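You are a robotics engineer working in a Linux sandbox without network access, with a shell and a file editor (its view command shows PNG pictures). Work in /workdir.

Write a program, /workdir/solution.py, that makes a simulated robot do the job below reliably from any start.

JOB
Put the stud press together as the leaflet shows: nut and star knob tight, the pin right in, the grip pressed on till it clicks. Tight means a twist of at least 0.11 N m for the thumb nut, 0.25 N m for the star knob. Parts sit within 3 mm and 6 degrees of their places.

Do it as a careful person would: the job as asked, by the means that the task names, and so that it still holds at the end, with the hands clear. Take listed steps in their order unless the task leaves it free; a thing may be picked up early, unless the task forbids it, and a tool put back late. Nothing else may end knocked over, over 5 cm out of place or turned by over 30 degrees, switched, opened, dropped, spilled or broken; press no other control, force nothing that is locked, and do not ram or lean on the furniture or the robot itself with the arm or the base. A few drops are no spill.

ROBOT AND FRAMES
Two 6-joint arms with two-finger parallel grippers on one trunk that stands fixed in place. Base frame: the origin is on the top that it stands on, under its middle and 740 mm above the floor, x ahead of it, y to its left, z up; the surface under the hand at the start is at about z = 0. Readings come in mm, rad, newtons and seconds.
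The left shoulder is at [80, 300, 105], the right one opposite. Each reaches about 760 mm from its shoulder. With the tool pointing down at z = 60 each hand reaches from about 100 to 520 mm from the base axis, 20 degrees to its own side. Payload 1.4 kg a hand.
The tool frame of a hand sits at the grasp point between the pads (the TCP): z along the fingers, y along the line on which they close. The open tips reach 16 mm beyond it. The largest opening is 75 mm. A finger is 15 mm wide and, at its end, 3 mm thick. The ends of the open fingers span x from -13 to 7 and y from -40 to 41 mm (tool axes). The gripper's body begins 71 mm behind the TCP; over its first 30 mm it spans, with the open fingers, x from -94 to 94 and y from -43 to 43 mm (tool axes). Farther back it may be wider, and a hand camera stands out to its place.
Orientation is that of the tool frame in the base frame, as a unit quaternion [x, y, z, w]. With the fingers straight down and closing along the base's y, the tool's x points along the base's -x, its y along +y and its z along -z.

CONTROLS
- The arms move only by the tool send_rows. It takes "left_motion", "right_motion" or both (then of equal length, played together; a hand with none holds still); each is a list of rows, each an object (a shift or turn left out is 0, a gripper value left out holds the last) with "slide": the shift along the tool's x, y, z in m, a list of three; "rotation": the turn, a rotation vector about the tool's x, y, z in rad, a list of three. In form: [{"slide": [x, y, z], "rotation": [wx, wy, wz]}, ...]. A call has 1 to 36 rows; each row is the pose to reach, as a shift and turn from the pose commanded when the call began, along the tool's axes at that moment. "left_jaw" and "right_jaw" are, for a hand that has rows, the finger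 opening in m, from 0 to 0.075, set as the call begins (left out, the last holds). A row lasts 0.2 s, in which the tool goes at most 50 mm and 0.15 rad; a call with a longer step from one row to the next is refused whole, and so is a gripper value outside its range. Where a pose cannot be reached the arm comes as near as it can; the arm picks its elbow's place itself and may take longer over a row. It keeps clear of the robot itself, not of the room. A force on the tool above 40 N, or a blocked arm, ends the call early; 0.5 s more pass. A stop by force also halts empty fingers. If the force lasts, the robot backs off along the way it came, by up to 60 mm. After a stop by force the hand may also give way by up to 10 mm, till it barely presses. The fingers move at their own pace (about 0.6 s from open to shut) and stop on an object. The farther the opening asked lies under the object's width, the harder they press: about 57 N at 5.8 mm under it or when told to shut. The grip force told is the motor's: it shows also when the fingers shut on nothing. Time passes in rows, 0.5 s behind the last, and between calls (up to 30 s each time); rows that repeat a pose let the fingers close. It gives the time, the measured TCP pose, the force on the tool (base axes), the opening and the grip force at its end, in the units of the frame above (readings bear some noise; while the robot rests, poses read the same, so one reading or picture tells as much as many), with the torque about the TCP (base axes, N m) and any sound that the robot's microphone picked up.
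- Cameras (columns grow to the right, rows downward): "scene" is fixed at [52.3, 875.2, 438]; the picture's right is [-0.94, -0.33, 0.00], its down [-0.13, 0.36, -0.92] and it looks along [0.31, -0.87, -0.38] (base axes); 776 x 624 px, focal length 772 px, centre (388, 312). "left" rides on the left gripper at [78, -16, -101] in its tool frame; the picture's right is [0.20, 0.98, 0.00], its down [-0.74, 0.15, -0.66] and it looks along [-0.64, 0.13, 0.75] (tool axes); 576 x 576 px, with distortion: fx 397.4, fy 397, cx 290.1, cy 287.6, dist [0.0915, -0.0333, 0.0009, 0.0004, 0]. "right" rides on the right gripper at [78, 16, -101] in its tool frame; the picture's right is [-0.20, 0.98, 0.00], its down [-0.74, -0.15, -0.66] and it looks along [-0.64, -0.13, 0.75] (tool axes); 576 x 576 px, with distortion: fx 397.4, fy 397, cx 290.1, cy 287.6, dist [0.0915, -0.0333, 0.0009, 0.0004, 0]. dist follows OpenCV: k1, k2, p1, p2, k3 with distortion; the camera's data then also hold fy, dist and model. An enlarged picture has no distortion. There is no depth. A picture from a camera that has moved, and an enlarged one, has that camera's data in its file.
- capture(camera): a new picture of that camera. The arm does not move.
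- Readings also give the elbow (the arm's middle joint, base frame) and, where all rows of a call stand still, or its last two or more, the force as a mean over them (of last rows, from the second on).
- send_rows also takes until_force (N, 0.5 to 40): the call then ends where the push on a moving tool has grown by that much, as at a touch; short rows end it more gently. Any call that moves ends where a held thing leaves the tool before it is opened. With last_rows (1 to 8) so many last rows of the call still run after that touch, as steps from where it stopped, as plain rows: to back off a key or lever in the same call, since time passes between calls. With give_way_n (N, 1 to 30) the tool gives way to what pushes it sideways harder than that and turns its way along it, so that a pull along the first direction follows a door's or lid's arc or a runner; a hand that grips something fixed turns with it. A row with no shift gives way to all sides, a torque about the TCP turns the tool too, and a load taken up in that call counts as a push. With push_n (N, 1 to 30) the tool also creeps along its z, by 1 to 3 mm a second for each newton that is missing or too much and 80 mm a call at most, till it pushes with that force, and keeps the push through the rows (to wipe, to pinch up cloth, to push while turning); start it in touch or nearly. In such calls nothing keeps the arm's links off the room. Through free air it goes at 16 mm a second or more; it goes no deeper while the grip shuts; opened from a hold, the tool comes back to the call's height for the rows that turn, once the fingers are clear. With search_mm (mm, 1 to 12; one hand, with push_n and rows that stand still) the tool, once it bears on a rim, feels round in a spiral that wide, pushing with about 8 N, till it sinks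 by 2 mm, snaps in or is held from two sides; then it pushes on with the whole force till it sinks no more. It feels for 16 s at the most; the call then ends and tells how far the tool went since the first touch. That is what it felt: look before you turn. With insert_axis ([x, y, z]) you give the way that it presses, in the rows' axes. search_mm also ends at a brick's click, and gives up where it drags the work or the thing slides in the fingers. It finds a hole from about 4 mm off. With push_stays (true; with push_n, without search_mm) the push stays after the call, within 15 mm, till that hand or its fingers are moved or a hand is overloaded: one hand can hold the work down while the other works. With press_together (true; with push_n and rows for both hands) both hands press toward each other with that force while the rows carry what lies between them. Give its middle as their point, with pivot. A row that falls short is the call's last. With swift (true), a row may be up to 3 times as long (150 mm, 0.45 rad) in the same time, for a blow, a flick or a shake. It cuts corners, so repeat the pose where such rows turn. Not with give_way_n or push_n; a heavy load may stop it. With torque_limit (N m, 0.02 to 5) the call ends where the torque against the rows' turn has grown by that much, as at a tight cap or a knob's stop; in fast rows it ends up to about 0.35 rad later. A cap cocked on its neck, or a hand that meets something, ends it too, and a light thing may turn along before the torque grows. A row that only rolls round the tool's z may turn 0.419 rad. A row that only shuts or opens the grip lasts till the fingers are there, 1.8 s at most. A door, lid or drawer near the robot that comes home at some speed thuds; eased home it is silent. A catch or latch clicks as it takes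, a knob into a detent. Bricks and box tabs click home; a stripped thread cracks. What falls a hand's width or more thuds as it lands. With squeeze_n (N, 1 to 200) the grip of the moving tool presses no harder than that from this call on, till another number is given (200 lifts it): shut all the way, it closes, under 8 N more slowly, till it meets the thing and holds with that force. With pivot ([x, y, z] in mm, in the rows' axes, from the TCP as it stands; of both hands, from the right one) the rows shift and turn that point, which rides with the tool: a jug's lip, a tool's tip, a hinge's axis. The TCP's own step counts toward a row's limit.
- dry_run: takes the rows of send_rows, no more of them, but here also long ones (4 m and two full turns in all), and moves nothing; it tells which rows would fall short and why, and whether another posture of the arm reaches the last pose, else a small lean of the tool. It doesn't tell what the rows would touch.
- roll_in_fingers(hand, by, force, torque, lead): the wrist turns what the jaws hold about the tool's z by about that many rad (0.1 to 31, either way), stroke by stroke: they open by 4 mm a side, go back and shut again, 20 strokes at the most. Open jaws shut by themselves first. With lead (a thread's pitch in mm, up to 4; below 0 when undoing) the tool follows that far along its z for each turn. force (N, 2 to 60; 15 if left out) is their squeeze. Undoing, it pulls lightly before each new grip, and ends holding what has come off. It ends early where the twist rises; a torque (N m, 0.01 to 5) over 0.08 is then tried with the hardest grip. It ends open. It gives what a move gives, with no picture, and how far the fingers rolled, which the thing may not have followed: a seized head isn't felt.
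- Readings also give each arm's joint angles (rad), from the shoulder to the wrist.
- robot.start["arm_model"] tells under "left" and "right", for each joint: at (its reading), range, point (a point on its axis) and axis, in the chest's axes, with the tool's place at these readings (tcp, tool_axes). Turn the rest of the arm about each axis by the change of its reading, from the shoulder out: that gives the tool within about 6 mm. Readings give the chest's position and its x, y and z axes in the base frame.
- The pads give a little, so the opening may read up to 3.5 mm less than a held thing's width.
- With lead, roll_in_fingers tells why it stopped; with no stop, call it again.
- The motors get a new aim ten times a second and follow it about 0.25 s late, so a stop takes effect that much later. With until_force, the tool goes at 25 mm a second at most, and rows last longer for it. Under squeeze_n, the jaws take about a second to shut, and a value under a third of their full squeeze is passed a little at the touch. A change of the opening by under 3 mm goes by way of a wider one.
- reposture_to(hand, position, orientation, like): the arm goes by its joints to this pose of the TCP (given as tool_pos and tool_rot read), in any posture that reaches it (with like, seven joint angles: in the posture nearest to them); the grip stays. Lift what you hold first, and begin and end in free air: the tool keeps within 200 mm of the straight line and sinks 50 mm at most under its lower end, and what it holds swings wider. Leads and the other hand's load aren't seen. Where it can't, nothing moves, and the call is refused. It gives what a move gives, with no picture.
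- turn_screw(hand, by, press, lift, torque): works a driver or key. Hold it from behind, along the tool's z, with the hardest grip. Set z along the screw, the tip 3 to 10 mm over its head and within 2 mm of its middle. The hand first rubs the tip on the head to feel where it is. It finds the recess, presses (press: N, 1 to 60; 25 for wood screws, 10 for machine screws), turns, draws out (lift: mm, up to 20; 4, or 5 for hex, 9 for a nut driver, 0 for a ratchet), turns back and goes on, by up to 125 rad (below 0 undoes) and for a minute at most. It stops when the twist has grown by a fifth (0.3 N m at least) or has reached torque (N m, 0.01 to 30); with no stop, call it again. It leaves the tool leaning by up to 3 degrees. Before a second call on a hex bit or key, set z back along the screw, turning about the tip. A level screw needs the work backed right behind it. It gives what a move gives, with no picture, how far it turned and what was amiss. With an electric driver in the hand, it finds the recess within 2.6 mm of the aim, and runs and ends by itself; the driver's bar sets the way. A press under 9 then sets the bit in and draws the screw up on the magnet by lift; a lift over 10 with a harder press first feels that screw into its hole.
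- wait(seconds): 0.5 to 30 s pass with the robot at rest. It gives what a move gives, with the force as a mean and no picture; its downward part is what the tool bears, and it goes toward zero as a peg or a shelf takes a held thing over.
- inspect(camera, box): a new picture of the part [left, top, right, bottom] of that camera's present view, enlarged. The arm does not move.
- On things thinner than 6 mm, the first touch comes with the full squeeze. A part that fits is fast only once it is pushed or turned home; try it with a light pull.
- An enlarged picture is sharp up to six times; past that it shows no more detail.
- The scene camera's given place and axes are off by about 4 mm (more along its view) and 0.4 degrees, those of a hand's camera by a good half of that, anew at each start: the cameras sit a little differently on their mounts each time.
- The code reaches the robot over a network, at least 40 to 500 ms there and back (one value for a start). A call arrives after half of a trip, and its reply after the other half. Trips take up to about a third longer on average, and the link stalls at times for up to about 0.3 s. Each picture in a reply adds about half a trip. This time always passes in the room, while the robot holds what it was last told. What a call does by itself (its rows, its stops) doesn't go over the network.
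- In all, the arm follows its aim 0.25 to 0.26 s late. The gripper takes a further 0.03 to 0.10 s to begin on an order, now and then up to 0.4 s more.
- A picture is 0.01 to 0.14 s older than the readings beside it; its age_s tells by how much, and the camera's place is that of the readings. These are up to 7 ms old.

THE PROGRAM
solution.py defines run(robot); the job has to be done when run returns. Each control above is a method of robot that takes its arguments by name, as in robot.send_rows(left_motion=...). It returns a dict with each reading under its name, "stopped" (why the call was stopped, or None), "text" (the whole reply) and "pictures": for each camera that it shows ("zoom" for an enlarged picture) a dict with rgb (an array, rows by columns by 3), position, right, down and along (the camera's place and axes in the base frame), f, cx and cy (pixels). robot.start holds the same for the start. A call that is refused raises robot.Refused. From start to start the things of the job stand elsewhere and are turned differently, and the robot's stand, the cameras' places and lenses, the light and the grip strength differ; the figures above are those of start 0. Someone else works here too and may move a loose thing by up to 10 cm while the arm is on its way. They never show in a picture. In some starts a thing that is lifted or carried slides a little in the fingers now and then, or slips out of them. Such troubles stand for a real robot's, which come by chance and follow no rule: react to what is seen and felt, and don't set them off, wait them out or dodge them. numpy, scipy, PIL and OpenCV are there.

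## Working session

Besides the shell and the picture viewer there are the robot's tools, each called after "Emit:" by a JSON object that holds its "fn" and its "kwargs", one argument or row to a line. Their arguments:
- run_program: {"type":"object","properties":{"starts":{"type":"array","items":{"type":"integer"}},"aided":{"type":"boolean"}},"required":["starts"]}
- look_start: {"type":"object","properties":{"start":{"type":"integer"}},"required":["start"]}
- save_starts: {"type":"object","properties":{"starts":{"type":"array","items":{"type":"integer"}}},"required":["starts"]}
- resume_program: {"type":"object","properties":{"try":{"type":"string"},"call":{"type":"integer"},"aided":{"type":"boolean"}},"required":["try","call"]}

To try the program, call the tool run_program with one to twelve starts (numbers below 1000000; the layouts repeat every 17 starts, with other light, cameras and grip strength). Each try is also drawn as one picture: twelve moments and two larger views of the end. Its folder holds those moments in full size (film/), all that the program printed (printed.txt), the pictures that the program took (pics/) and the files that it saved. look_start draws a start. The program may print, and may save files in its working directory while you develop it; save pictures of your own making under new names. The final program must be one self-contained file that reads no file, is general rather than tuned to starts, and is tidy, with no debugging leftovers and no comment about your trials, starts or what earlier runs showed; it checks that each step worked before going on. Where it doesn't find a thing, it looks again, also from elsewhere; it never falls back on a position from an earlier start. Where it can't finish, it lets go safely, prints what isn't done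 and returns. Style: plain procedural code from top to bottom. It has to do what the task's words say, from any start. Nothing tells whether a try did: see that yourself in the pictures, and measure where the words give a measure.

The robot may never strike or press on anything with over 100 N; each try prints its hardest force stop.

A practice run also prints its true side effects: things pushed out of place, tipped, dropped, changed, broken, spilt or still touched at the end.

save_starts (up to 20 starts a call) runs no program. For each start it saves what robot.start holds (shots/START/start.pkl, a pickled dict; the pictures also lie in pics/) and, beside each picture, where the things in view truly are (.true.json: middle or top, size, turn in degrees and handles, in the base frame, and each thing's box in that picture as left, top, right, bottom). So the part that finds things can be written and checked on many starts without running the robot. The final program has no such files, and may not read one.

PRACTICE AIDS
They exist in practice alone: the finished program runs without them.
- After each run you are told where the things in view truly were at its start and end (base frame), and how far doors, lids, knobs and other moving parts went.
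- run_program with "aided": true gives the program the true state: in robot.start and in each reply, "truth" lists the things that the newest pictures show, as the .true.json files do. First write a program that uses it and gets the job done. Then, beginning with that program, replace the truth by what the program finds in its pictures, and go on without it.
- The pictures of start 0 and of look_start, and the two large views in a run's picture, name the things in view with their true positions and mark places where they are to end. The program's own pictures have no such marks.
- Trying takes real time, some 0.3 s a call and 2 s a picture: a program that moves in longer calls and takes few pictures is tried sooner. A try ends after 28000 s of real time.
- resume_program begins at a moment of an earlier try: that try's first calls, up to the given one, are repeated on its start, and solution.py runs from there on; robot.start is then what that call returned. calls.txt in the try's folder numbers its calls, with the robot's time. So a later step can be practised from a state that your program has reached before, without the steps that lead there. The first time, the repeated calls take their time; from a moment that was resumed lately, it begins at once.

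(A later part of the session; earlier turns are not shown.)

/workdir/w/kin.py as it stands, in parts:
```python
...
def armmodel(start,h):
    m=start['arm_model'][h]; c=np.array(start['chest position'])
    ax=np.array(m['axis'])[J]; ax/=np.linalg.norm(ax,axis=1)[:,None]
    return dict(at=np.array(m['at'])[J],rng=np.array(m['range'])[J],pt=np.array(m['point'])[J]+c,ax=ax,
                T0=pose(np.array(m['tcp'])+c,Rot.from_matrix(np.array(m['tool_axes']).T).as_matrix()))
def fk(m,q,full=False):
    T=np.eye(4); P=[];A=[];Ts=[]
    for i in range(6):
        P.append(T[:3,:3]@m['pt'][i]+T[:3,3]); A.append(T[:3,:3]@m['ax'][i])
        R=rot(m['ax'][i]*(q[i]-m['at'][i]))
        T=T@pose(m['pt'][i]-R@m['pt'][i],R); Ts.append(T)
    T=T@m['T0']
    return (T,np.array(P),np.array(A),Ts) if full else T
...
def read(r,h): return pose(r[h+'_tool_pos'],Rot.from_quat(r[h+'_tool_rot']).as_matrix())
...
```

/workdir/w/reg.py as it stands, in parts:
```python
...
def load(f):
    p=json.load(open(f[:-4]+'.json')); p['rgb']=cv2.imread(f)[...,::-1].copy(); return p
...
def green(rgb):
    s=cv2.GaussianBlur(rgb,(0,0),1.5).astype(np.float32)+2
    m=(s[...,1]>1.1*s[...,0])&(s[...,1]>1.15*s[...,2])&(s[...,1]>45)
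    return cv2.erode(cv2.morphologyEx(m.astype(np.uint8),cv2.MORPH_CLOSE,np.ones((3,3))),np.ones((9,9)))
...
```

View /workdir/w/m.png

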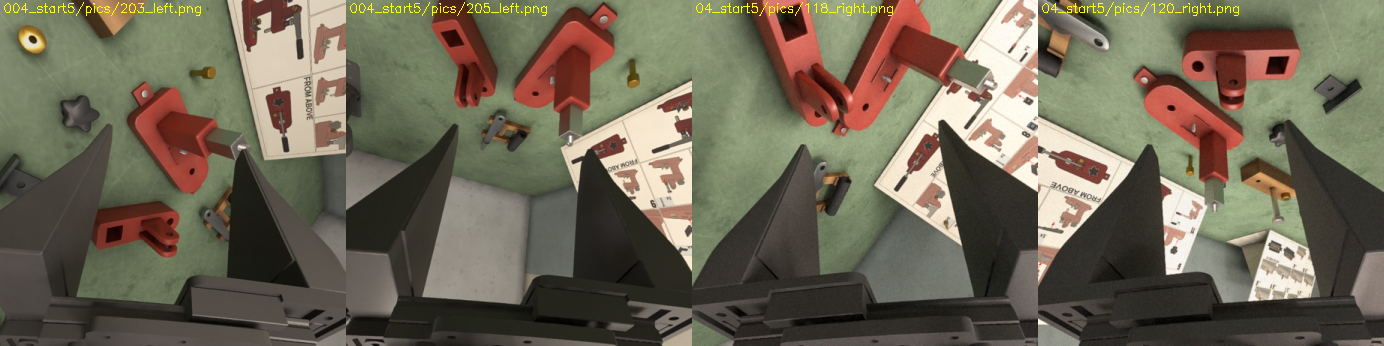

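```bash
cd /workdir
mkdir -p src; cat > src/01_geometry.py <<'E'
"""Puts the stud press together.

The arms first calibrate themselves against the bench's pattern. Every part is then found by fitting its
shape to the hand cameras' pictures, picked up, measured again in the fingers, fitted and checked.
Lengths are in mm, angles in rad, poses are 4 x 4 matrices.
"""
from types import SimpleNamespace as Record

import cv2
import numpy as np
from scipy.spatial import ConvexHull
from scipy.spatial.transform import Rotation

HANDS = ("left", "right")
OTHER = {"left": "right", "right": "left"}
SIDE = {"left": 1.0, "right": -1.0}
X, Y, Z = np.eye(3)
DEG = np.pi / 180


# ---------------------------------------------------------------- geometry

def norm(v):
    return np.sqrt(np.sum(np.square(v), axis=-1))


def unit(v):
    return np.asarray(v, float) / np.maximum(norm(v), 1e-12)[..., None]


def rot(vector):
    """Rotation matrices from rotation vectors."""
    return Rotation.from_rotvec(vector).as_matrix()


def rotvec(matrix):
    return Rotation.from_matrix(matrix[..., :3, :3]).as_rotvec()


def pose(place=(0, 0, 0), axes=np.eye(3)):
    place, axes = np.asarray(place, float), np.asarray(axes, float)
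    result = np.zeros(np.broadcast_shapes(place.shape[:-1], axes.shape[:-2]) + (4, 4))
    result[..., :3, :3], result[..., :3, 3], result[..., 3, 3] = axes, place, 1
    return result


def turn(axis, angle):
    """Poses that turn about an axis through the origin."""
    return pose(axes=rot(np.multiply.outer(angle, axis)))


def inverse(frame):
    axes = np.swapaxes(frame[..., :3, :3], -1, -2)
    return pose(-(axes @ frame[..., :3, 3:])[..., 0], axes)


def apply(frame, points):
    """Points of a frame (or of many frames) in its parent's axes."""
    points = np.asarray(points, float)
    if points.ndim == 1:
        return frame[..., :3, :3] @ points + frame[..., :3, 3]
    return points @ np.swapaxes(frame[..., :3, :3], -1, -2) + frame[..., None, :3, 3]


def shifted(frame, shift):
    return pose(shift) @ frame


def nudged(frame, step):
    """The frame shifted by step[:3] and turned about its own origin by step[3:], in its parent's axes."""
    return pose(frame[:3, 3] + step[..., :3], rot(step[..., 3:]) @ frame[:3, :3])


def difference(goal, frame):
    """The step that nudges the frame to the goal."""
    return np.r_[goal[:3, 3] - frame[:3, 3], rotvec(goal[:3, :3] @ frame[:3, :3].T)]


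def angle_between(a, b):
    return np.arccos(np.clip(np.sum(unit(a) * unit(b), axis=-1), -1, 1))
E
cat > src/02_arm.py <<'E'
# ---------------------------------------------------------------- the arms' geometry

SHOULDER_OUT, SHOULDER_UP, UPPER_ARM, FOREARM, WRIST_LINK = 20.0, 105.0, 264.0, 252.3, 74.1
WRIST_TO_TCP = np.array([44.05, 0.0, 166.2])
JOINT_LOW = np.array([-2.4, -1.536, 0.12, -1.295, -1.45, -2.059])
JOINT_HIGH = np.array([2.4, 2.059, 2.814, 1.776, 1.45, 2.059])
TURRET_PLAY = 0.11 * DEG

# An arm's errors: shift and turn of its foot, joint offsets, shift and turn of its camera, sag per N m.
FOOT, OFFSETS, MOUNT, SAG = slice(0, 6), slice(6, 12), slice(12, 18), slice(18, 22)
ERROR_USUAL = np.r_[np.zeros(18), np.array([0.05, 0.02, 0.45, 1.1]) * DEG]
ERROR_SPREAD = np.r_[10, 10, 6, np.array([1.5, 1.5, 1, 0.3, 2, 2, 3, 3, 3]) * DEG,
                     1.5, 1.5, 2.5, np.array([0.15, 0.15, 0.15, 0.03, 0.06, 0.2, 0.25]) * DEG]


def chain(joints):
    """Tool pose and the points shoulder, elbow, wrist, wrist centre, in the frame of the arm's foot."""
    joints = np.asarray(joints, float)
    pitch = np.cumsum(joints[..., 1:4], axis=-1)
    links = np.array([UPPER_ARM, FOREARM, WRIST_LINK])
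    zero = np.zeros(joints.shape[:-1] + (1,))
    out = SHOULDER_OUT + np.concatenate([zero, np.cumsum(links * np.sin(pitch), axis=-1)], axis=-1)
    up = SHOULDER_UP + np.concatenate([zero, np.cumsum(links * np.cos(pitch), axis=-1)], axis=-1)
    points = np.stack([out * np.cos(joints[..., :1]), out * np.sin(joints[..., :1]), up], axis=-1)
    axes = (rot(joints[..., :1] * Z) @ rot(pitch[..., 2:] * Y)
            @ rot(joints[..., 4:5] * X) @ rot(joints[..., 5:] * Z))
    return pose(points[..., 3, :] + axes @ WRIST_TO_TCP, axes), points


def wrapped(angle):
    return (angle + np.pi) % (2 * np.pi) - np.pi


def unchain(tool):
    """Joint angles for tool poses in the frame of the arm's foot; out of reach, the elbow comes out straight."""
    axes = tool[..., :3, :3]
    centre = tool[..., :3, 3] - axes @ WRIST_TO_TCP
    turret = np.arctan2(centre[..., 1], centre[..., 0])
    local = rot(-turret[..., None] * Z) @ axes
    pitch = np.arctan2(local[..., 0, 2], local[..., 2, 2])
    sway = -np.arcsin(np.clip(local[..., 1, 2], -1, 1))
    roll = np.arctan2(local[..., 1, 0], local[..., 1, 1])
    out = np.hypot(centre[..., 0], centre[..., 1]) - SHOULDER_OUT - WRIST_LINK * np.sin(pitch)
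    up = centre[..., 2] - SHOULDER_UP - WRIST_LINK * np.cos(pitch)
    elbow = np.arccos(np.clip((out ** 2 + up ** 2 - UPPER_ARM ** 2 - FOREARM ** 2) / (2 * UPPER_ARM * FOREARM), -1, 1))
    shoulder = np.arctan2(out, up) - np.arctan2(FOREARM * np.sin(elbow), UPPER_ARM + FOREARM * np.cos(elbow))
    return np.stack([turret, shoulder, elbow, wrapped(pitch - shoulder - elbow), sway, roll], axis=-1)


def joint_errors(errors, joints):
    """How far the joints truly stand from their readings: their offsets, and their sag under the arm's weight."""
    upright = np.array(joints, float)
    upright[..., 0] = 0
    tool, points = chain(upright)
    hand = apply(tool, [-44.0, 0.0, -100.0])
    shoulder, elbow, wrist, centre = np.moveaxis(points[..., 0], -1, 0)
    at_wrist = 0.8 * (centre - wrist) + 0.7 * (hand[..., 0] - wrist)
    at_elbow = at_wrist + 2.0 * (wrist - elbow)
    at_shoulder = at_elbow + 3.2 * (elbow - shoulder)
    sideways = -0.7 * hand[..., 1] * np.cos(upright[..., 1:4].sum(axis=-1))
    result = np.zeros_like(upright) + errors[OFFSETS]
    result[..., 1:5] += errors[SAG] * 9.8e-3 * np.stack([at_shoulder, at_elbow, at_wrist, sideways], axis=-1)
    return result


def true_chain(arm, joints, errors=None):
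    """Where the tool and the arm's joints truly are at these joint readings."""
    errors = arm.errors if errors is None else errors
    foot = nudged(arm.foot, errors[FOOT])
    tool, points = chain(joints + joint_errors(errors, joints))
    return foot @ tool, apply(foot, points)


def joints_for(arm, tool):
    """The joint readings at which the tool truly has these poses."""
    joints = unchain(inverse(nudged(arm.foot, arm.errors[FOOT])) @ tool)
    return joints - joint_errors(arm.errors, joints - joint_errors(arm.errors, joints))


def joint_room(joints):
    """How far the joint nearest to one of its ends is from it."""
    return np.minimum(joints - JOINT_LOW, JOINT_HIGH - joints).min(axis=-1)


def camera_pose(arm, joints, errors=None):
    errors = arm.errors if errors is None else errors
    return true_chain(arm, joints, errors)[0] @ nudged(arm.mount, errors[MOUNT])


def told_tool(reply, hand):
    return pose(reply[hand + "_tool_pos"], Rotation.from_quat(reply[hand + "_tool_rot"]).as_matrix())


def told_camera(picture):
    axes = np.array([picture["right"], picture["down"], picture["along"]]).T
    return pose(picture["position"], Rotation.from_matrix(axes).as_matrix())


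def new_arm(start, hand):
    foot = pose(np.r_[start["arm_model"][hand]["point"][0][:2], 0])
    joints = unchain(inverse(foot) @ told_tool(start, hand))
    mount = inverse(told_tool(start, hand)) @ told_camera(start["pictures"][hand])
    return Record(name=hand, foot=foot, mount=mount, errors=ERROR_USUAL.copy(), joints=joints, motors=joints,
                  aim=joints, tool=None, force=np.zeros(3), torque=np.zeros(3), gap=75.0, squeeze=0.0,
                  holds=None, grasp=None)


def take_readings(cell, reply):
    """Notes what a reply tells of both arms. The turret trails its motor by its play."""
    for arm in cell.arms.values():
        arm.motors = unchain(inverse(arm.foot) @ told_tool(reply, arm.name))
        turret = np.clip(arm.joints[0], arm.motors[0] - TURRET_PLAY, arm.motors[0] + TURRET_PLAY)
        arm.joints = np.r_[turret, arm.motors[1:]]
        arm.tool = true_chain(arm, arm.joints)[0]
        arm.force = np.array(reply.get(arm.name + "_mean force", reply[arm.name + "_ft_force"]))
        arm.torque = np.array(reply[arm.name + "_torque"])
        arm.gap, arm.squeeze = reply[arm.name + "_finger_gap"], reply[arm.name + "_grip_force"]
        if arm.holds:
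            arm.holds.pose = arm.tool @ arm.grasp
    return reply
E
cat > src/04_pictures.py <<'E'
# ---------------------------------------------------------------- pictures

def project(view, points):
    """Pixel positions (column, row) of points."""
    local = (points - view.pose[:3, 3]) @ view.pose[:3, :3]
    depth = np.maximum(local[..., 2], 1.0)
    x, y = local[..., 0] / depth, local[..., 1] / depth
    if view.dist is not None:
        k1, k2, p1, p2 = view.dist[:4]
        r2 = np.minimum(x * x + y * y, 1.5)
        gain = 1 + r2 * (k1 + k2 * r2)
        x, y = (x * gain + 2 * p1 * x * y + p2 * (r2 + 2 * x * x),
                y * gain + 2 * p2 * x * y + p1 * (r2 + 2 * y * y))
    return np.stack([x, y], axis=-1) * view.focal + view.centre


def sight_lines(view, pixels):
    """Directions, in the camera's axes, in which pixels look."""
    flat = (np.asarray(pixels, float).reshape(-1, 2) - view.centre) / view.focal
    if view.dist is not None:
        flat = cv2.undistortPoints(flat[:, None], np.eye(3), view.dist)[:, 0]
    return np.c_[flat, np.ones(len(flat))]


def meet_level(camera, lines, height=0.0):
    """Where sight lines meet a level plane."""
    ways = (camera[..., :3, :3] @ lines[..., None])[..., 0]
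    return camera[..., :3, 3] + ways * ((height - camera[..., 2, 3]) / ways[..., 2])[..., None]


def sample(image, pixels, outside=0.0):
    """The image's values at pixel positions, given in rows and columns of positions."""
    return cv2.remap(image, pixels.astype(np.float32), None, cv2.INTER_LINEAR,
                     borderMode=cv2.BORDER_CONSTANT, borderValue=(outside,) * 3)


def new_view(picture, camera):
    dist = picture.get("dist")
    return Record(camera=camera, rgb=np.ascontiguousarray(picture["rgb"], np.uint8), pose=told_camera(picture),
                  focal=np.array([picture["f"], picture.get("fy", picture["f"])]),
                  centre=np.array([picture["cx"], picture["cy"]]) - 0.5,
                  dist=None if dist is None else np.array(dist, float), joints=None, gap=None)


def hand_view(arm, picture):
    """A hand camera's picture with the camera's true pose."""
    view = new_view(picture, arm.name)
    motors = unchain(inverse(arm.foot) @ view.pose @ inverse(arm.mount))
    view.joints, view.gap = arm.joints + 0.6 * (motors - arm.motors), arm.gap
    view.pose = camera_pose(arm, view.joints)
    return view


def tints(rgb, blur):
    """Log red over green, log blue over green and log brightness of each pixel."""
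    logs = np.log(cv2.GaussianBlur(rgb.astype(np.float32), (0, 0), blur) + 4)
    return np.dstack([logs[..., 0] - logs[..., 1], logs[..., 2] - logs[..., 1], logs.mean(axis=2)])


def bench_tint(views):
    """The bench's tint in one camera: the commonest greenish one in its pictures."""
    found = np.concatenate([tints(view.rgb[::3, ::3], 1.0).reshape(-1, 3) for view in views])
    found = found[(found[:, 2] > 3.9) & (found[:, 0] < -0.03) & (found[:, 0] + found[:, 1] < -0.3), :2]
    tint = np.median(found, axis=0)
    for reach in (0.15, 0.08, 0.05):
        tint = found[norm(found - tint) < reach].mean(axis=0)
    return tint


# ---------------------------------------------------------------- calibration against the bench's pattern

MAP_CORNER, MAP_SIZE = np.array([-60.0, -560.0]), np.array([760, 1120])


def bench_map(cell, view, scale):
    """The bench's pattern in a view as if seen from straight above, and where it is valid."""
    x, y = np.meshgrid(*[MAP_CORNER[i] + np.arange(0, MAP_SIZE[i], 4) + 2 - scale / 2 for i in (0, 1)])
    ground = np.dstack([x, y, np.zeros_like(x)])
    size = tuple(int(n) for n in MAP_SIZE // scale)
    pixels = cv2.resize(project(view, ground).astype(np.float32), size)
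    steep = cv2.resize((norm(ground - view.pose[:3, 3]) < 2 * view.pose[2, 3]).astype(np.uint8), size)
    tint = tints(view.rgb, 1.5)
    bench = ((norm(tint[..., :2] - cell.bench[view.camera]) < 0.09) & (tint[..., 2] > 3.7)).astype(np.uint8)
    bench = cv2.erode(cv2.morphologyEx(bench, cv2.MORPH_CLOSE, np.ones((3, 3))), np.ones((11, 11)))
    valid = cv2.erode(sample(bench, pixels) * steep, np.ones((3, 3))).astype(np.float32)
    flat = sample(tints(view.rgb, 0.5 * scale)[..., 2], pixels) * valid
    fine, coarse = [cv2.GaussianBlur(flat, (0, 0), blur) / (cv2.GaussianBlur(valid, (0, 0), blur) + 1e-6)
                    for blur in (0.7, 3.5)]
    return np.clip(fine - coarse, -0.05, 0.05) * valid, valid


def find_patch(patch, area):
    """How far from the area's middle the patch lies in it, or None."""
    scores = cv2.matchTemplate(area, patch, cv2.TM_CCOEFF_NORMED)
    _, best, _, (i, j) = cv2.minMaxLoc(scores)
    if best < 0.42 or min(i, j) < 1 or max(i, j) > len(scores) - 2:
        return None
    before, after = np.array([scores[j, i - 1], scores[j - 1, i]]), np.array([scores[j, i + 1], scores[j + 1, i]])
    return np.array([i, j]) - len(scores) // 2 + 0.5 * (before - after) / np.minimum(before + after - 2 * best, -1e-6)


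def shared_spots(cell, views, scale, reach):
    """Spots of the bench that several views show: for each sighting its spot, its view and its sight line."""
    half, step = 14, 24 // scale
    maps, cover = [], []
    for view in views:
        pattern, valid = bench_map(cell, view, scale)
        maps.append(pattern)
        cover.append(cv2.blur(valid, (2 * half, 2 * half))[::step, ::step].copy())
    cover, rim = np.array(cover), half + reach
    eyes = np.array([view.pose[:3, 3] for view in views])
    sightings = []
    for spot, (j, i) in enumerate(np.argwhere((cover > 0.8).sum(axis=0) > 1)):
        x, y = i * step, j * step
        if min(x, y, maps[0].shape[1] - x, maps[0].shape[0] - y) < rim:
            continue
        place = np.r_[MAP_CORNER + scale * np.array([x, y]), 0]
        first, *rest = sorted(np.flatnonzero(cover[:, j, i] > 0.8), key=lambda k: norm(eyes[k] - place))
        patch = maps[first][y - half:y + half, x - half:x + half]
        shifts = [(k, find_patch(patch, maps[k][y - rim:y + rim, x - rim:x + rim])) for k in rest]
        found = [(spot, k, *(place + scale * np.r_[shift, 0])) for k, shift in shifts if shift is not None]
        if found:
            sightings += [(spot, first, *place)] + found
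    sightings = np.array(sightings).reshape(-1, 5)
    owners, lines = sightings[:, 1].astype(int), np.zeros((len(sightings), 3))
    for k in np.unique(owners):
        lines[owners == k] = sight_lines(views[k], project(views[k], sightings[owners == k, 2:]))
    return np.unique(sightings[:, 0], return_inverse=True)[1], owners, lines


def view_poses(cell, views, errors):
    poses = np.zeros((len(views), 4, 4))
    for hand, own in zip(HANDS, errors.reshape(2, -1)):
        mine = [k for k, view in enumerate(views) if view.camera == hand]
        poses[mine] = camera_pose(cell.arms[hand], np.array([views[k].joints for k in mine]), own)
    return poses


def fit_errors(cell, views, sightings, slacks):
    """Fits both arms' errors so that all sightings of a spot meet. Gives how far they stay apart."""
    spots, owners, lines = sightings
    errors = np.concatenate([cell.arms[hand].errors for hand in HANDS])
    usual, spread = np.tile(ERROR_USUAL, 2), np.tile(ERROR_SPREAD, 2)
    firsts = np.unique(spots, return_index=True)[1]
    weights = np.full(len(spots), 1e-6)
    weights[firsts] = 1

    def about_mean(places):
        sums = np.stack([np.bincount(spots, weights * places[:, i]) for i in (0, 1)], axis=1)
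        return places[:, :2] - (sums / np.bincount(spots, weights)[:, None])[spots]

    for slack in slacks:
        places = meet_level(view_poses(cell, views, errors)[owners], lines)
        weights = 1 / (1 + (norm(about_mean(places)) / slack) ** 2) ** 2
        gain = np.sqrt(weights)[:, None] / (1.0 + slack)
        slopes = np.stack([
            (about_mean(meet_level(view_poses(cell, views, errors + 1e-3 * step)[owners], lines) - places) * gain).ravel()
            for step in np.diag(spread)], axis=1) * 1e3
        pull = slopes.T @ (about_mean(places) * gain).ravel() + (errors - usual) / spread
        errors = errors - spread * np.linalg.solve(slopes.T @ slopes + np.eye(len(errors)), pull)
    for hand, own in zip(HANDS, errors.reshape(2, -1)):
        cell.arms[hand].errors = own
    poses = view_poses(cell, views, errors)
    for view, camera in zip(views, poses):
        view.pose = camera
    return np.median(norm(about_mean(meet_level(poses[owners], lines))))


def calibrate(cell, views):
    """Finds the arms' errors, coarsely first. Tells whether the views then agree."""
    for hand in HANDS:
        cell.bench[hand] = bench_tint([view for view in views if view.camera == hand])
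    for scale, reach, slacks in ((2, 28, (40, 25, 15, 10, 6, 4, 3, 2)), (2, 10, (6, 3, 2, 1)), (1, 4, (1.5, 0.8, 0.8))):
        sightings = shared_spots(cell, views, scale, reach)
        if len(sightings[0]) < 100:
            return False
        apart = fit_errors(cell, views, sightings, slacks)
        log('calib', scale, len(sightings[0]), apart)  #DEV
    return apart < 0.6 and len(sightings[0]) > 30 * len(views)
E
cat > build.py <<'E'
"""python build.py [dev|final] [extra files...]: joins src/*.py into solution.py (and w/lib.py for offline use)."""
import glob,sys,re
mode=sys.argv[1] if len(sys.argv)>1 else 'lib'
text='\n\n'.join(open(f).read() for f in sorted(glob.glob('/workdir/src/*.py')))
dev=text+'\n\n'+open('/workdir/w/devlog.py').read()
open('/workdir/w/lib.py','w').write(dev)
if mode=='dev':
    open('/workdir/solution.py','w').write(dev+''.join('\n\n'+open(f).read() for f in sys.argv[2:]))
if mode=='final':
    open('/workdir/solution.py','w').write(''.join(l for l in text.splitlines(True) if '#DEV' not in l))
E
cat > w/devlog.py <<'E'
import os as _os, time as _time, pickle as _pickle
np.set_printoptions(precision=2, suppress=True, linewidth=220)
_LOG = open('log.txt', 'w') if '/runs/' in _os.getcwd() else None
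_T0 = _time.time()
def log(*a):
    a = [f'{x:.2f}' if isinstance(x, (float, np.floating)) else x for x in a]
    print(f'[{_time.time()-_T0:.0f}]', *a, file=_LOG, flush=True)
E
python3 build.py; cat > w/a3.py <<'E'
from lib import *
import pickle,sys
for d in ['../runs/004_start5','../runs/004_start9','../runs/004_start11']:
    S,lg=pickle.load(open(d+'/log.pkl','rb'))
    res=[]
    for sub in (slice(0,None,3),slice(1,None,3),slice(None)):
        cell=Record(arms={h:new_arm(S,h) for h in HANDS},bench={})
        views=[]
        for h,q,r,p in lg:
            take_readings(cell,r); views.append(hand_view(cell.arms[h],p))
        print(calibrate(cell,views[sub]),cell.bench)
        res.append(cell)
    pickle.dump((cell,views),open(d+'/views.pkl','wb'))
    rng=np.random.default_rng(0)
    for h in HANDS:
        e=cell.arms[h].errors; print(e[:3],e[3:12]/DEG,e[12:15],e[15:]/DEG)
        T=pose(rng.uniform([200,-100,20],[400,100,200],(200,3)),rot(rng.normal(0,.4,(200,3)))@rot(Y*2.8))
        q=joints_for(cell.arms[h],T); k=joint_room(q)>0
        for c in res[:2]:
            D=(true_chain(c.arms[h],q[k])[0]-T[k])[:,:3,3]; print('   ',D.mean(0),D.std(0))
E
cd w; python3 a3.py
```

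```text
[2] calib 2 1760 0.33
[4] calib 2 1830 0.27
[7] calib 1 2679 0.28
True {'left': array([-0.09, -0.26], dtype=float32), 'right': array([-0.09, -0.24], dtype=float32)}
[9] calib 2 1282 0.36
[11] calib 2 1460 0.29
[13] calib 1 2121 0.28
True {'left': array([-0.09, -0.26], dtype=float32), 'right': array([-0.09, -0.25], dtype=float32)}
[19] calib 2 4891 0.43
[25] calib 2 5247 0.34
[33] calib 1 7666 0.35
True {'left': array([-0.09, -0.26], dtype=float32), 'right': array([-0.09, -0.25], dtype=float32)}
[ 0.82  2.53 -1.67] [ 0.14 -0.86  0.32  0.03 -0.06  0.1   0.22  2.66 -1.59] [-0.13 -1.88  0.67] [ 0.2  -0.2   0.04  0.05  0.06  0.34  1.38]
    [-0.56  1.13 -0.  ] [0.56 0.69 0.21]
    [-0.11 -0.2  -0.35] [0.08 0.16 0.14]
[-0.82 -2.53  0.01] [-0.04 -0.99 -0.23 -0.02  0.48  0.32  0.77  0.13  0.37] [-1.89 -2.82  1.19] [ 0.3  -0.21  0.06  0.02  0.01  0.35  1.42]
    [ 0.58  0.56 -1.31] [0.17 0.3  0.25]
    [ 0.03 -0.16 -0.27] [0.1  0.17 0.18]
[36] calib 2 1954 0.39
[37] calib 2 2068 0.26
[40] calib 1 2863 0.27
True {'left': array([-0.13, -0.25], dtype=float32), 'right': array([-0.12, -0.22], dtype=float32)}
[41] calib 2 1714 0.46
[43] calib 2 1819 0.34
[45] calib 1 2593 0.33
True {'left': array([-0.13, -0.25], dtype=float32), 'right': array([-0.12, -0.22], dtype=float32)}
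[50] calib 2 5845 0.49
[55] calib 2 6153 0.37
[63] calib 1 8625 0.38
True {'left': array([-0.13, -0.25], dtype=float32), 'right': array([-0.12, -0.22], dtype=float32)}
[ 8.   -0.03 -1.98] [ 0.21 -0.79  0.44  0.04  0.21 -0.13  2.2  -0.02  0.32] [-0.42 -1.12  2.6 ] [ 0.15 -0.14  0.03  0.04  0.06  0.36  1.37]
    [ 0.03  0.59 -0.71] [0.25 0.33 0.2 ]
    [-0.03 -0.41 -0.63] [0.16 0.27 0.18]
[-8.    0.03  3.15] [ 0.05 -1.24  0.4   0.04  0.61  0.34 -3.12 -0.02 -1.71] [-1.52  0.72  3.08] [-0.12 -0.12 -0.02  0.04  0.03  0.32  1.43]
    [ 0.02  0.34 -1.17] [0.13 0.19 0.13]
    [ 0.33  0.37 -0.77] [0.18 0.23 0.18]
[65] calib 2 1816 0.40
[67] calib 2 1989 0.27
[69] calib 1 2761 0.27
True {'left': array([-0.12, -0.27], dtype=float32), 'right': array([-0.14, -0.26], dtype=float32)}
[71] calib 2 1356 0.36
[72] calib 2 1526 0.21
[75] calib 1 2227 0.23
True {'left': array([-0.12, -0.27], dtype=float32), 'right': array([-0.14, -0.26], dtype=float32)}
[80] calib 2 5113 0.49
[85] calib 2 5578 0.36
[92] calib 1 7935 0.37
True {'left': array([-0.12, -0.27], dtype=float32), 'right': array([-0.14, -0.26], dtype=float32)}
[-4.38 -0.8   0.03] [-0.03 -1.42 -0.13 -0.01  0.77  0.35 -0.   -1.65  4.7 ] [ 2.81 -0.03 -1.16] [-0.09 -0.07  0.    0.04  0.02  0.33  1.3 ]
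    [-0.48  0.7   0.05] [0.31 0.43 0.13]
    [-0.   -0.35 -0.51] [0.21 0.27 0.31]
[ 4.38  0.8  -1.48] [-0.09 -0.86 -0.33 -0.03  0.38 -0.11  2.04 -2.69 -1.24] [-0.24  0.73  2.27] [-0.13 -0.14 -0.02  0.03  0.04  0.33  1.29]
    [ 0.6   0.48 -1.47] [0.36 0.43 0.28]
    [ 0.01 -0.05 -0.16] [0.22 0.18 0.17]
```

```bash
cd /workdir/w; sed -i 's/s\[...,1\]>1.1\*s\[...,0\]/s[...,1]>1.03*s[...,0]/' reg.py; (cd ..; python3 w/reg.py runs/004_start5 2>/dev/null); cat > a4.py <<'E'
from lib import *
import pickle,sys,kin
from scipy.optimize import least_squares
for d in ['../runs/004_start5','../runs/004_start9','../runs/004_start11']:
  S,lg=pickle.load(open(d+'/log.pkl','rb')); out=pickle.load(open(d+'/reg.pkl','rb'))
  cell=Record(arms={h:new_arm(S,h) for h in HANDS},bench={})
  D={h:[] for h in HANDS}
  for (h,q,r,p),o in zip(lg,out):
      take_readings(cell,r); a=cell.arms[h]
      play=a.joints-a.motors
      qa=a.motors; qb=unchain(inverse(a.foot)@kin.fk(kin.armmodel(S,h),kin.joints(r,h))); qc=unchain(inverse(a.foot)@told_camera(p)@inverse(a.mount))
      if o and o[3].max()<.3: D[h].append((qa+play,qb+play,qc+play,o[0]))
  for h in HANDS:
    a=cell.arms[h]
    qa,qb,qc,T=map(np.array,zip(*D[h]))
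    print(d,h,len(T),'a-b',np.std(qa-qb,0)/DEG,'a-c',np.std(qa-qc,0)/DEG,'b-c',np.std(qb-qc,0)/DEG)
    for nm,q in (('a',qa),('b',qb),('c',qc),('abc',(qa+qb+qc)/3)):
        def res(x):
            C=camera_pose(a,q,ERROR_USUAL+x[:22]*ERROR_SPREAD)
            return np.c_[C[:,:3,3]*(1+x[22]/200)-T[:,:3,3],rotvec(C@inverse(T))*230]
        s=least_squares(lambda x:np.r_[res(x).ravel()/.25,x],np.zeros(23))
        e=ERROR_USUAL+s.x[:22]*ERROR_SPREAD
        print('   ',nm,res(s.x).std(0))
    print('   ',e[:3],e[3:12]/DEG,e[12:15],e[15:]/DEG,s.x[22]/2)
E
python3 a4.py
```

```text
../runs/004_start5 left 33 a-b [0.05 0.07 0.06 0.06 0.07 0.08] a-c [0.11 0.1  0.12 0.07 0.1  0.12] b-c [0.09 0.08 0.09 0.05 0.08 0.09]
    a [0.29 0.33 0.51 0.3  0.32 0.31]
    b [0.27 0.31 0.54 0.33 0.31 0.27]
    c [0.29 0.29 0.52 0.25 0.31 0.26]
    abc [0.26 0.29 0.52 0.26 0.29 0.25]
    [11.67  1.24 -1.33] [ 0.17 -1.01  0.44  0.04 -0.11  0.78 -0.06  2.61 -1.56] [-0.32 -1.3   0.42] [ 0.34 -0.15  0.02  0.05 -0.02  0.37  1.29] -0.017290539198820207
../runs/004_start5 right 27 a-b [0.05 0.06 0.07 0.06 0.07 0.06] a-c [0.16 0.08 0.1  0.08 0.14 0.16] b-c [0.14 0.09 0.1  0.07 0.11 0.13]
    a [0.18 0.24 0.26 0.19 0.28 0.35]
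    b [0.2  0.28 0.31 0.2  0.18 0.31]
    c [0.18 0.28 0.27 0.17 0.2  0.27]
    abc [0.17 0.24 0.26 0.15 0.2  0.29]
    [11.01 -3.5  -0.36] [-0.14 -1.11 -0.15 -0.01  0.22  0.55  0.59  0.14  0.42] [-2.35 -2.75  0.32] [ 0.28 -0.14  0.05  0.04  0.03  0.31  1.31] 0.21021845582977314
../runs/004_start9 left 35 a-b [0.07 0.06 0.07 0.06 0.08 0.07] a-c [0.08 0.09 0.13 0.1  0.07 0.1 ] b-c [0.08 0.07 0.1  0.08 0.05 0.09]
    a [0.2  0.24 0.17 0.25 0.2  0.27]
    b [0.22 0.2  0.23 0.23 0.25 0.26]
    c [0.15 0.23 0.23 0.15 0.14 0.23]
    abc [0.15 0.19 0.17 0.17 0.16 0.23]
    [10.22 -4.49 -2.41] [ 0.17 -0.78  0.13  0.01 -0.01  0.44  1.99  0.    0.37] [-0.91 -0.91  2.1 ] [ 0.12 -0.14  0.02  0.05  0.01  0.36  1.17] -0.22949096113686987
../runs/004_start9 right 34 a-b [0.05 0.06 0.07 0.06 0.05 0.06] a-c [0.08 0.1  0.11 0.12 0.12 0.09] b-c [0.08 0.08 0.09 0.12 0.1  0.08]
    a [0.23 0.24 0.34 0.25 0.25 0.27]
    b [0.23 0.29 0.36 0.26 0.24 0.28]
    c [0.21 0.28 0.34 0.19 0.2  0.21]
    abc [0.2  0.25 0.33 0.21 0.19 0.22]
    [-9.58 -3.52  1.24] [ 0.02 -1.19  0.13  0.01  0.57  0.11 -3.   -0.02 -1.67] [-1.79  0.77  2.14] [-0.12 -0.13 -0.03  0.04  0.06  0.23  1.06] -0.16914832883016498
../runs/004_start11 left 33 a-b [0.06 0.05 0.04 0.05 0.06 0.08] a-c [0.12 0.09 0.11 0.06 0.11 0.11] b-c [0.09 0.08 0.11 0.06 0.09 0.08]
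    a [0.2  0.24 0.28 0.18 0.3  0.24]
    b [0.21 0.2  0.34 0.2  0.25 0.27]
    c [0.2  0.18 0.3  0.13 0.24 0.19]
    abc [0.18 0.19 0.29 0.15 0.24 0.2 ]
    [ 9.19 -9.44 -1.14] [-0.17 -1.69 -0.4  -0.04  0.87  0.34  0.01 -1.59  4.72] [ 2.51  0.15 -1.2 ] [-0.09 -0.04  0.    0.04  0.03  0.34  1.39] -0.49783801013889384
../runs/004_start11 right 30 a-b [0.05 0.06 0.06 0.06 0.06 0.06] a-c [0.11 0.1  0.13 0.09 0.07 0.09] b-c [0.12 0.11 0.12 0.07 0.06 0.1 ]
    a [0.26 0.34 0.21 0.29 0.22 0.39]
    b [0.27 0.32 0.27 0.27 0.24 0.42]
    c [0.19 0.18 0.22 0.19 0.15 0.24]
    abc [0.21 0.25 0.21 0.23 0.17 0.33]
    [13.67 -6.66 -2.58] [-0.16 -0.92 -0.64 -0.06  0.16  0.33  1.98 -2.69 -1.24] [-0.76  0.61  1.94] [-0.17 -0.13 -0.02  0.04 -0.01  0.36  1.29] -0.19968097627355216
```

```bash
cd /workdir/w; cat > a5.py <<'E'
from lib import *
import pickle,sys,kin
for d in ['../runs/004_start5','../runs/004_start9','../runs/004_start11']:
  S,lg=pickle.load(open(d+'/log.pkl','rb'))
  cell=Record(arms={h:new_arm(S,h) for h in HANDS},bench={})
  for hh in HANDS:
    A=[];B=[];F=[];E=[]
    for (h,q,r,p) in lg:
      if h!=hh: continue
      take_readings(cell,r); a=cell.arms[h]
      qc=unchain(inverse(a.foot)@kin.fk(kin.armmodel(S,h),q)); qm=unchain(inverse(a.foot)@told_camera(p)@inverse(a.mount))
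      T=chain(qm)[0]; Jm=np.array([difference(chain(qm+1e-5*e)[0],T)*1e5 for e in np.eye(6)])
      tau=Jm@np.r_[a.force/1000,a.torque]
      A.append(qm-qc);B.append(tau);F.append(np.r_[a.force,a.torque]);E.append(difference(T,chain(qc)[0])[:3])
    A=np.array(A);B=np.array(B)
    print(d,hh,'K',np.array([np.polyfit(A[:,i],B[:,i],1)[0] for i in range(6)]),'corr',np.array([np.corrcoef(A[:,i],B[:,i])[0,1] for i in range(6)]),'\n   tau sd',B.std(0),B.mean(0),'F sd',np.std(F,0),'err',np.std(E,0),np.mean(E,0))
E
python3 a5.py
```

```text
../runs/004_start5 left K [  5.8  -24.1   61.44 -19.59   3.42  -0.9 ] corr [ 0.12 -0.52  0.7  -0.32  0.14 -0.09] 
   tau sd [0.14 0.16 0.39 0.23 0.07 0.04] [-0.01  0.03  0.06  0.04 -0.01 -0.  ] F sd [0.77 0.56 1.01 0.02 0.03 0.02] err [0.71 0.5  0.74] [ 0.03  0.24 -0.37]
../runs/004_start5 right K [  8.47 -17.78  50.72  -5.76   0.24   0.77] corr [ 0.2  -0.41  0.48 -0.07  0.02  0.09] 
   tau sd [0.13 0.17 0.45 0.28 0.06 0.04] [ 0.01  0.05  0.1   0.06 -0.01  0.  ] F sd [0.9  0.62 1.06 0.02 0.02 0.02] err [0.85 0.76 0.59] [-1.03 -0.56 -0.16]
../runs/004_start9 left K [  9.8  -13.1   26.82  11.94   0.25  -1.19] corr [ 0.25 -0.28  0.26  0.14  0.01 -0.13] 
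   tau sd [0.14 0.15 0.45 0.29 0.07 0.04] [-0.02  0.03  0.03  0.03 -0.    0.01] F sd [0.91 0.68 1.07 0.02 0.02 0.02] err [0.81 0.81 0.75] [0.07 0.08 0.19]
../runs/004_start9 right K [20.41 -9.43 73.11  8.5  -2.87  1.77] corr [ 0.42 -0.21  0.55  0.12 -0.17  0.13] 
   tau sd [0.14 0.14 0.38 0.24 0.07 0.05] [-0.02  0.05  0.07  0.04 -0.    0.01] F sd [0.74 0.7  0.91 0.02 0.02 0.02] err [0.66 0.67 0.62] [-0.11 -0.71 -0.34]
../runs/004_start11 left K [  6.82 -19.52  60.81  -1.07  -0.82  -0.33] corr [ 0.17 -0.34  0.5  -0.01 -0.05 -0.03] 
   tau sd [0.17 0.18 0.48 0.28 0.07 0.05] [-0.01  0.04  0.06  0.04  0.    0.  ] F sd [0.79 0.85 1.23 0.02 0.03 0.02] err [0.57 0.68 0.74] [ 0.24 -0.26  0.36]
../runs/004_start11 right K [ 25.6  -21.42  53.34   5.66  -7.5    1.96] corr [ 0.44 -0.4   0.55  0.06 -0.45  0.2 ] 
   tau sd [0.17 0.16 0.4  0.24 0.07 0.04] [ 0.01  0.04  0.08  0.06 -0.01  0.  ] F sd [0.88 0.52 0.96 0.02 0.03 0.02] err [0.85 0.64 0.68] [-0.22 -0.84 -0.49]
```

```bash
cd /workdir; python3 - <<'E'
import re
s=open('src/02_arm.py').read()
s=s.replace('''ERROR_USUAL = np.r_[np.zeros(18), np.array([0.05, 0.02, 0.45, 1.1]) * DEG]
ERROR_SPREAD = np.r_[10, 10, 6, np.array([1.5, 1.5, 1, 0.3, 2, 2, 3, 3, 3]) * DEG,
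                     1.5, 1.5, 2.5, np.array([0.15, 0.15, 0.15, 0.03, 0.06, 0.2, 0.25]) * DEG]''',
'''ERROR_USUAL = np.r_[0, 0, 0, 0, -1.0, np.zeros(13), 0.04, 0.02, 0.33, 1.3] * DEG
ERROR_SPREAD = np.r_[10, 10, 3, np.array([0.3, 0.5, 0.5, 0.3, 1, 1, 3, 3, 3]) * DEG,
                     1.5, 1.5, 2.0, np.array([0.2, 0.2, 0.2, 0.03, 0.05, 0.1, 0.15]) * DEG]''')
s=s.replace("aim=joints, tool=None","aim=told_tool(start, hand), tool=None")
open('src/02_arm.py','w').write(s)
s=open('src/04_pictures.py').read()
s=s.replace("arm.joints + 0.6 * (motors - arm.motors)","arm.joints + 0.7 * (motors - arm.motors)")
open('src/04_pictures.py','w').write(s)
E
cat > src/03_motion.py <<'E'
# ---------------------------------------------------------------- moving

def told_pose(arm, joints):
    """The tool pose that the robot reads, and is to be told, at these joint readings."""
    return arm.foot @ chain(joints)[0]


def send(cell, arm, aims, **options):
    """One call of rows through these told poses. Keeps track of where the command stands afterwards."""
    steps = inverse(arm.aim) @ np.array(aims)
    rows = [{"slide": (step[:3, 3] / 1000).tolist(), "rotation": rotvec(step).tolist()} for step in steps]
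    if "jaw" in options:
        options[arm.name + "_jaw"] = float(np.clip(options.pop("jaw"), 0, 75)) / 1000
    reply = take_readings(cell, cell.robot.send_rows(**{arm.name + "_motion": rows}, **options))
    reached = told_tool(reply, arm.name)
    if reply["stopped"]:
        log('STOP', arm.name, reply["stopped"][:150], arm.force)  #DEV
        way = [nudged(a, difference(b, a) * part) for a, b in zip([arm.aim, *aims], aims) for part in np.linspace(0, 1, 9)]
        arm.aim = min(way, key=lambda aim: norm(difference(reached, aim) * [1, 1, 1, 100, 100, 100]))
    else:
        arm.aim = np.array(aims[-1])
    if "push_n" in options or "give_way_n" in options:
        arm.aim[:3, 3] = reached[:3, 3]
    return reply


def send_all(cell, arm, aims, **options):
    """Rows in as many calls as it takes, up to the first stop."""
    for first in range(0, len(aims), 36):
        reply = send(cell, arm, aims[first:first + 36], **options)
        if reply["stopped"]:
            break
    return reply


def line(start, goal, pace):
    """Poses along the straight way, so many mm a row at the most."""
    step = difference(goal, start)
    count = int(max(norm(step[:3]) / pace, norm(step[3:]) / min(0.12, pace / 60))) + 1
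    return nudged(start, np.outer(np.arange(1, count + 1) / count, step))


def recentre(arm):
    """In free air the command lies where the tool is read to be; mends the bookkeeping where it has drifted."""
    off = difference(told_pose(arm, arm.motors), arm.aim)
    share = np.repeat([1 if norm(off[:3]) > 4 else 0.2, 1 if norm(off[3:]) > 1.5 * DEG else 0.15], 3)
    arm.aim = nudged(arm.aim, off * share)


def follow(cell, arm, corners, pace=35.0, **options):
    """Goes through these joint readings, starting and ending gently."""
    recentre(arm)
    corners = [unchain(inverse(arm.foot) @ arm.aim), *corners]
    way = told_pose(arm, np.concatenate([np.linspace(a, b, 200) for a, b in zip(corners, corners[1:])]))
    strides = inverse(way[:-1]) @ way[1:]
    effort = np.r_[0, np.cumsum(np.maximum(norm(strides[:, :3, 3]) / pace, norm(rotvec(strides)) / 0.12))]
    count = int(effort[-1]) + 3
    speed = np.minimum(1, np.minimum(np.arange(1, count + 1), np.arange(count, 0, -1)) / 3)
    marks = np.searchsorted(effort, np.cumsum(speed)[:-1] / speed.sum() * effort[-1])
    return send_all(cell, arm, [*way[marks], way[-1]], **options)


def slide(cell, arm, goal, pace=10.0, **options):
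    """Goes straight to a true tool pose."""
    aims = told_pose(arm, joints_for(arm, line(arm.tool, goal, pace)))
    return send_all(cell, arm, aims, **options)


def settle(cell, arm, goal, within=0.45, tries=5):
    """Takes out what the soft joints leave between the tool and a true pose in free air."""
    for _ in range(tries):
        miss = difference(goal, arm.tool)
        if norm(miss[:3]) < within and norm(miss[3:]) < 0.7 * DEG:
            break
        send(cell, arm, line(arm.aim, nudged(arm.aim, miss * 0.8), 10.0))


def jaws(cell, arm, opening, squeeze=200.0):
    """Sets the fingers and waits till they are there."""
    return send(cell, arm, [arm.aim] * (6 if opening == 0 else 3), jaw=opening, squeeze_n=float(squeeze))
E
cat >> src/04_pictures.py <<'E'


def look(cell, arm, points=None):
    """A picture from a hand's camera; with points, enlarged round them."""
    if points is None:
        picture = cell.robot.capture(camera=arm.name)["pictures"][arm.name]
    else:
        lens = cell.lenses[arm.name]
        lens.pose = camera_pose(arm, arm.joints)
        pixels, size = project(lens, points), lens.rgb.shape[0]
        half = np.clip(np.ptp(pixels, axis=0).max() / 2 + 18, size / 12, size / 2)
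        middle = np.clip((pixels.min(axis=0) + pixels.max(axis=0)) / 2, half, size - half)
        box = [int(round(v)) for v in (*(middle - half), *(middle + half))]
        picture = cell.robot.inspect(camera=arm.name, box=box)["pictures"]["zoom"]
    view = hand_view(arm, picture)
    arm.joints, arm.tool = view.joints, true_chain(arm, view.joints)[0]
    cell.seen.append(view)  #DEV
    return view
E
cat > w/exp_close.py <<'E'
def run(robot):
    S=robot.start; rng=np.random.default_rng(2)
    cell=Record(robot=robot,arms={h:new_arm(S,h) for h in HANDS},bench={},seen=[],lenses={h:new_view(S['pictures'][h],h) for h in HANDS})
    take_readings(cell,S)
    truth={t['name']:t for t in S['truth']}
    PARK=np.array([0,-.7,1.66,1.54,0,0])
    def safe(a,q0,q1,z):
        T=true_chain(a,np.linspace(q0,q1,12))[0]
        P=apply(T,np.array([[0,40,16],[0,-40,16],[100,0,-90],[-94,43,-71],[-94,-43,-71]]))
        return P[...,2].min()>z and P[...,0].max()<500 and P[...,0].min()>70
    for h in HANDS:
        a=cell.arms[h]; follow(cell,a,[np.array([0,-.2,1.26,1.6,0,0]),PARK])
    views=[]
    for h in HANDS:
        a=cell.arms[h]; s=SIDE[h]; n=0
        while n<16:
            p=np.array([rng.uniform(150,400),s*rng.uniform(-30,380),rng.uniform(170,230)])
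            az=np.arctan2(p[1]-s*300,p[0]-60)
            R=rot(Z*az)@rot([rng.uniform(-.9,.9),-rng.uniform(0,.5),0])@rot(Z*rng.uniform(-2,2))@rot(Y*np.pi)
            q=joints_for(a,pose(p,R))
            if joint_room(q)<.02 or not safe(a,a.joints,q,155) or camera_pose(a,q)[2,2]>-.7: continue
            follow(cell,a,[q]); views.append(look(cell,a)); n+=1
        follow(cell,a,[PARK])
    log(calibrate(cell,views))
    extra=[]
    for y in range(0,480,150):
        for x in range(0,600,190):
            r=robot.inspect(camera='scene',box=[x,y,x+200,y+161])
            extra.append(('scene',new_view(r['pictures']['zoom'],'scene'),None))
            truth.update({t['name']:t for t in r.get('truth',[])})
    sv=new_view(robot.capture(camera='scene')['pictures']['scene'],'scene')
    t=tints(sv.rgb,1); n,lab,st,cen=cv2.connectedComponentsWithStats((t[...,0]>.45).astype(np.uint8))
    c=meet_level(sv.pose,sight_lines(sv,cen),30); ok=(c[:,0]>150)&(c[:,0]<420)&(abs(c[:,1])<200); ok[0]=False
    b=c[np.argmax(st[:,4]*ok)]
    truth['base']=dict(centre=[b[0],b[1],60],size=[220,0,0]); truth['base2']=dict(centre=[b[0],b[1],25],size=[90,0,0]);truth['base3']=dict(centre=[b[0],b[1]+45,120],size=[90,0,0])
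    for name,t in truth.items():
        if 'type' in name or 'leaflet' in name: continue
        c=np.array(t['centre']); rad=max(t['size'])/2
        dirs=[]
        for h in (HANDS if c[1]>0 else HANDS[::-1]):
            a=cell.arms[h]
            for k in range(4):
                N=6000
                R=rot(np.c_[rng.uniform(-1.1,1.1,(N,2)),np.zeros(N)])@rot(rng.uniform(-3.2,3.2,(N,1))*Z)@rot(Y*np.pi)
                d=rng.uniform(190,330,N)+rad*.6
                inhand=apply(a.mount,np.outer(d,unit([0,-.33,1])))
                T=pose(c-(R@inhand[...,None])[...,0],R); q=joints_for(a,T)
                good=np.flatnonzero((joint_room(q)>.02)&(T[:,2,3]>165)&(SIDE[h]*T[:,1,3]>-130))
                good=[i for i in good[:150] if safe(a,a.joints,q[i],152) and safe(a,PARK,q[i],152)]
                if not good: continue
                v=unit(camera_pose(a,q[good])[:,:3,3]-c)
                sc=v[:,2] if not dirs else np.min([angle_between(v,u) for u in dirs],axis=0)
                i=np.argmax(sc)
                if dirs and sc[i]<.3: continue
                dirs.append(v[i]); follow(cell,a,[q[good[i]]])
                full=look(cell,a); z=look(cell,a,c+rad*np.r_[np.eye(3),-np.eye(3)])
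                extra.append((name,z,full))
            follow(cell,a,[PARK])
    for h in HANDS:
        a=cell.arms[h]
        for k,(pitch,roll,gap) in enumerate([(1.57,0,75),(1.57,0,20),(1.57,1.57,20),(1.57,-1.57,20),(0.5,0,20),(0.5,0,75),(0.5,1.57,75)]):
            q=joints_for(a,pose([380,SIDE[h]*150,400 if pitch>1 else 640],rot(Z*-SIDE[h]*.44)@rot(Y*pitch)@rot(Z*roll)))
            if joint_room(q)<0: log('no',k,q); continue
            follow(cell,a,[q],jaw=gap); jaws(cell,a,gap)
            px=project(sv,apply(a.tool,np.array([[-20,0,-80.]])))[0]
            w=160 if pitch>1 else 220
            r=robot.inspect(camera='scene',box=[int(v) for v in (max(0,px[0]-w),max(0,px[1]-w),min(776,px[0]+w),min(624,px[1]+w))])
            v=new_view(r['pictures']['zoom'],'scene')
            extra.append(('hand '+h,v,look(cell,a)))
        follow(cell,a,[PARK])
        follow(cell,a,[joints_for(a,pose([250,SIDE[h]*330,165],rot(Y*3.1)))])
        for gap in (75,50,35,20,10,0):
            jaws(cell,a,gap); extra.append(('fingers '+h,look(cell,a,apply(a.tool,np.array([[0,42,16],[0,-42,16],[0,0,-25.]]))),look(cell,a)))
        follow(cell,a,[PARK],jaw=75)
    cell.robot=None
    _pickle.dump((cell,views,extra,truth),open('close.pkl','wb'))
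E
python3 build.py dev w/exp_close.py
```

```text
(no output)
```

Emit:
{"fn": "run_program", "kwargs": {
  "starts": [11],
  "aided": true
}}

```text
start 11: the program ran to its end; ended at 1020 s after 519 calls; force stops 0; side effects: none; picture: runs/005_start11/film.png
truly, at the start (base frame, mm): lower die middle [366.0, 229.0, 37.0], turned -83.0 degrees; edge guide middle [444.0, -77.0, 10.0], turned -88.0 degrees; press head middle [433.0, -272.0, 48.0], turned 130.0 degrees; return spring middle [108.0, 101.0, 13.0], turned -20.0 degrees; press ram middle [371.0, 185.0, 58.0], turned -83.0 degrees; press lever middle [168.0, -151.0, 16.0], turned -13.0 degrees; pivot pin middle [403.0, 71.0, 22.0], turned 44.0 degrees; thumb nut middle [317.0, 78.0, 12.0], turned 84.0 degrees; star knob middle [215.0, 33.0, 13.0], turned -146.0 degrees; lever grip middle [226.0, -156.0, 23.0], turned -13.0 degrees; parts block middle [371.0, 185.0, 18.0], turned -83.0 degrees; letter s type middle [375.0, 433.0, 24.0], turned -90.0 degrees; figure four type middle [375.0, 475.0, 24.0], turned 90.0 degrees; type stick middle [375.0, 475.0, 9.0], turned -90.0 degrees; type stick middle [280.0, 475.0, 9.0], turned -90.0 degrees; letter t type middle [375.0, 517.0, 24.0], turned -90.0 degrees
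truly, at the end (base frame, mm): lower die middle [366.0, 229.0, 37.0], turned -83.0 degrees; edge guide middle [444.0, -77.0, 10.0], turned -88.0 degrees; press head middle [433.0, -272.0, 48.0], turned 130.0 degrees; return spring middle [108.0, 101.0, 13.0], turned -20.0 degrees; press ram middle [371.0, 185.0, 58.0], turned -83.0 degrees; press lever middle [168.0, -151.0, 16.0], turned -13.0 degrees; pivot pin middle [403.0, 71.0, 22.0], turned 44.0 degrees; thumb nut middle [317.0, 78.0, 12.0], turned 84.0 degrees; star knob middle [215.0, 33.0, 13.0], turned -146.0 degrees; lever grip middle [226.0, -156.0, 23.0], turned -13.0 degrees; lever rest middle [197.0, -149.0, 9.0], turned -103.0 degrees; letter l type middle [280.0, 475.0, 24.0], turned -90.0 degrees; parts block middle [371.0, 185.0, 18.0], turned -83.0 degrees; type stick middle [280.0, 475.0, 9.0], turned -90.0 degrees; letter s type middle [375.0, 433.0, 24.0], turned -90.0 degrees; letter z type middle [280.0, 517.0, 24.0], turned -90.0 degrees
```

```bash
cd /workdir; cat runs/005*/log.txt; du -sh runs/*; df -h .
```

```text
[70] calib 2 2589 0.49
[75] calib 2 2625 0.37
[79] calib 1 3811 0.37
[79] True
17M	runs/002_start3
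7.0M	runs/003_start1
189M	runs/004_start11
191M	runs/004_start5
187M	runs/004_start9
445M	runs/005_start11
Filesystem      Size  Used Avail Use% Mounted on
/dev/vda        252G  2.5G   79G   4% /
```

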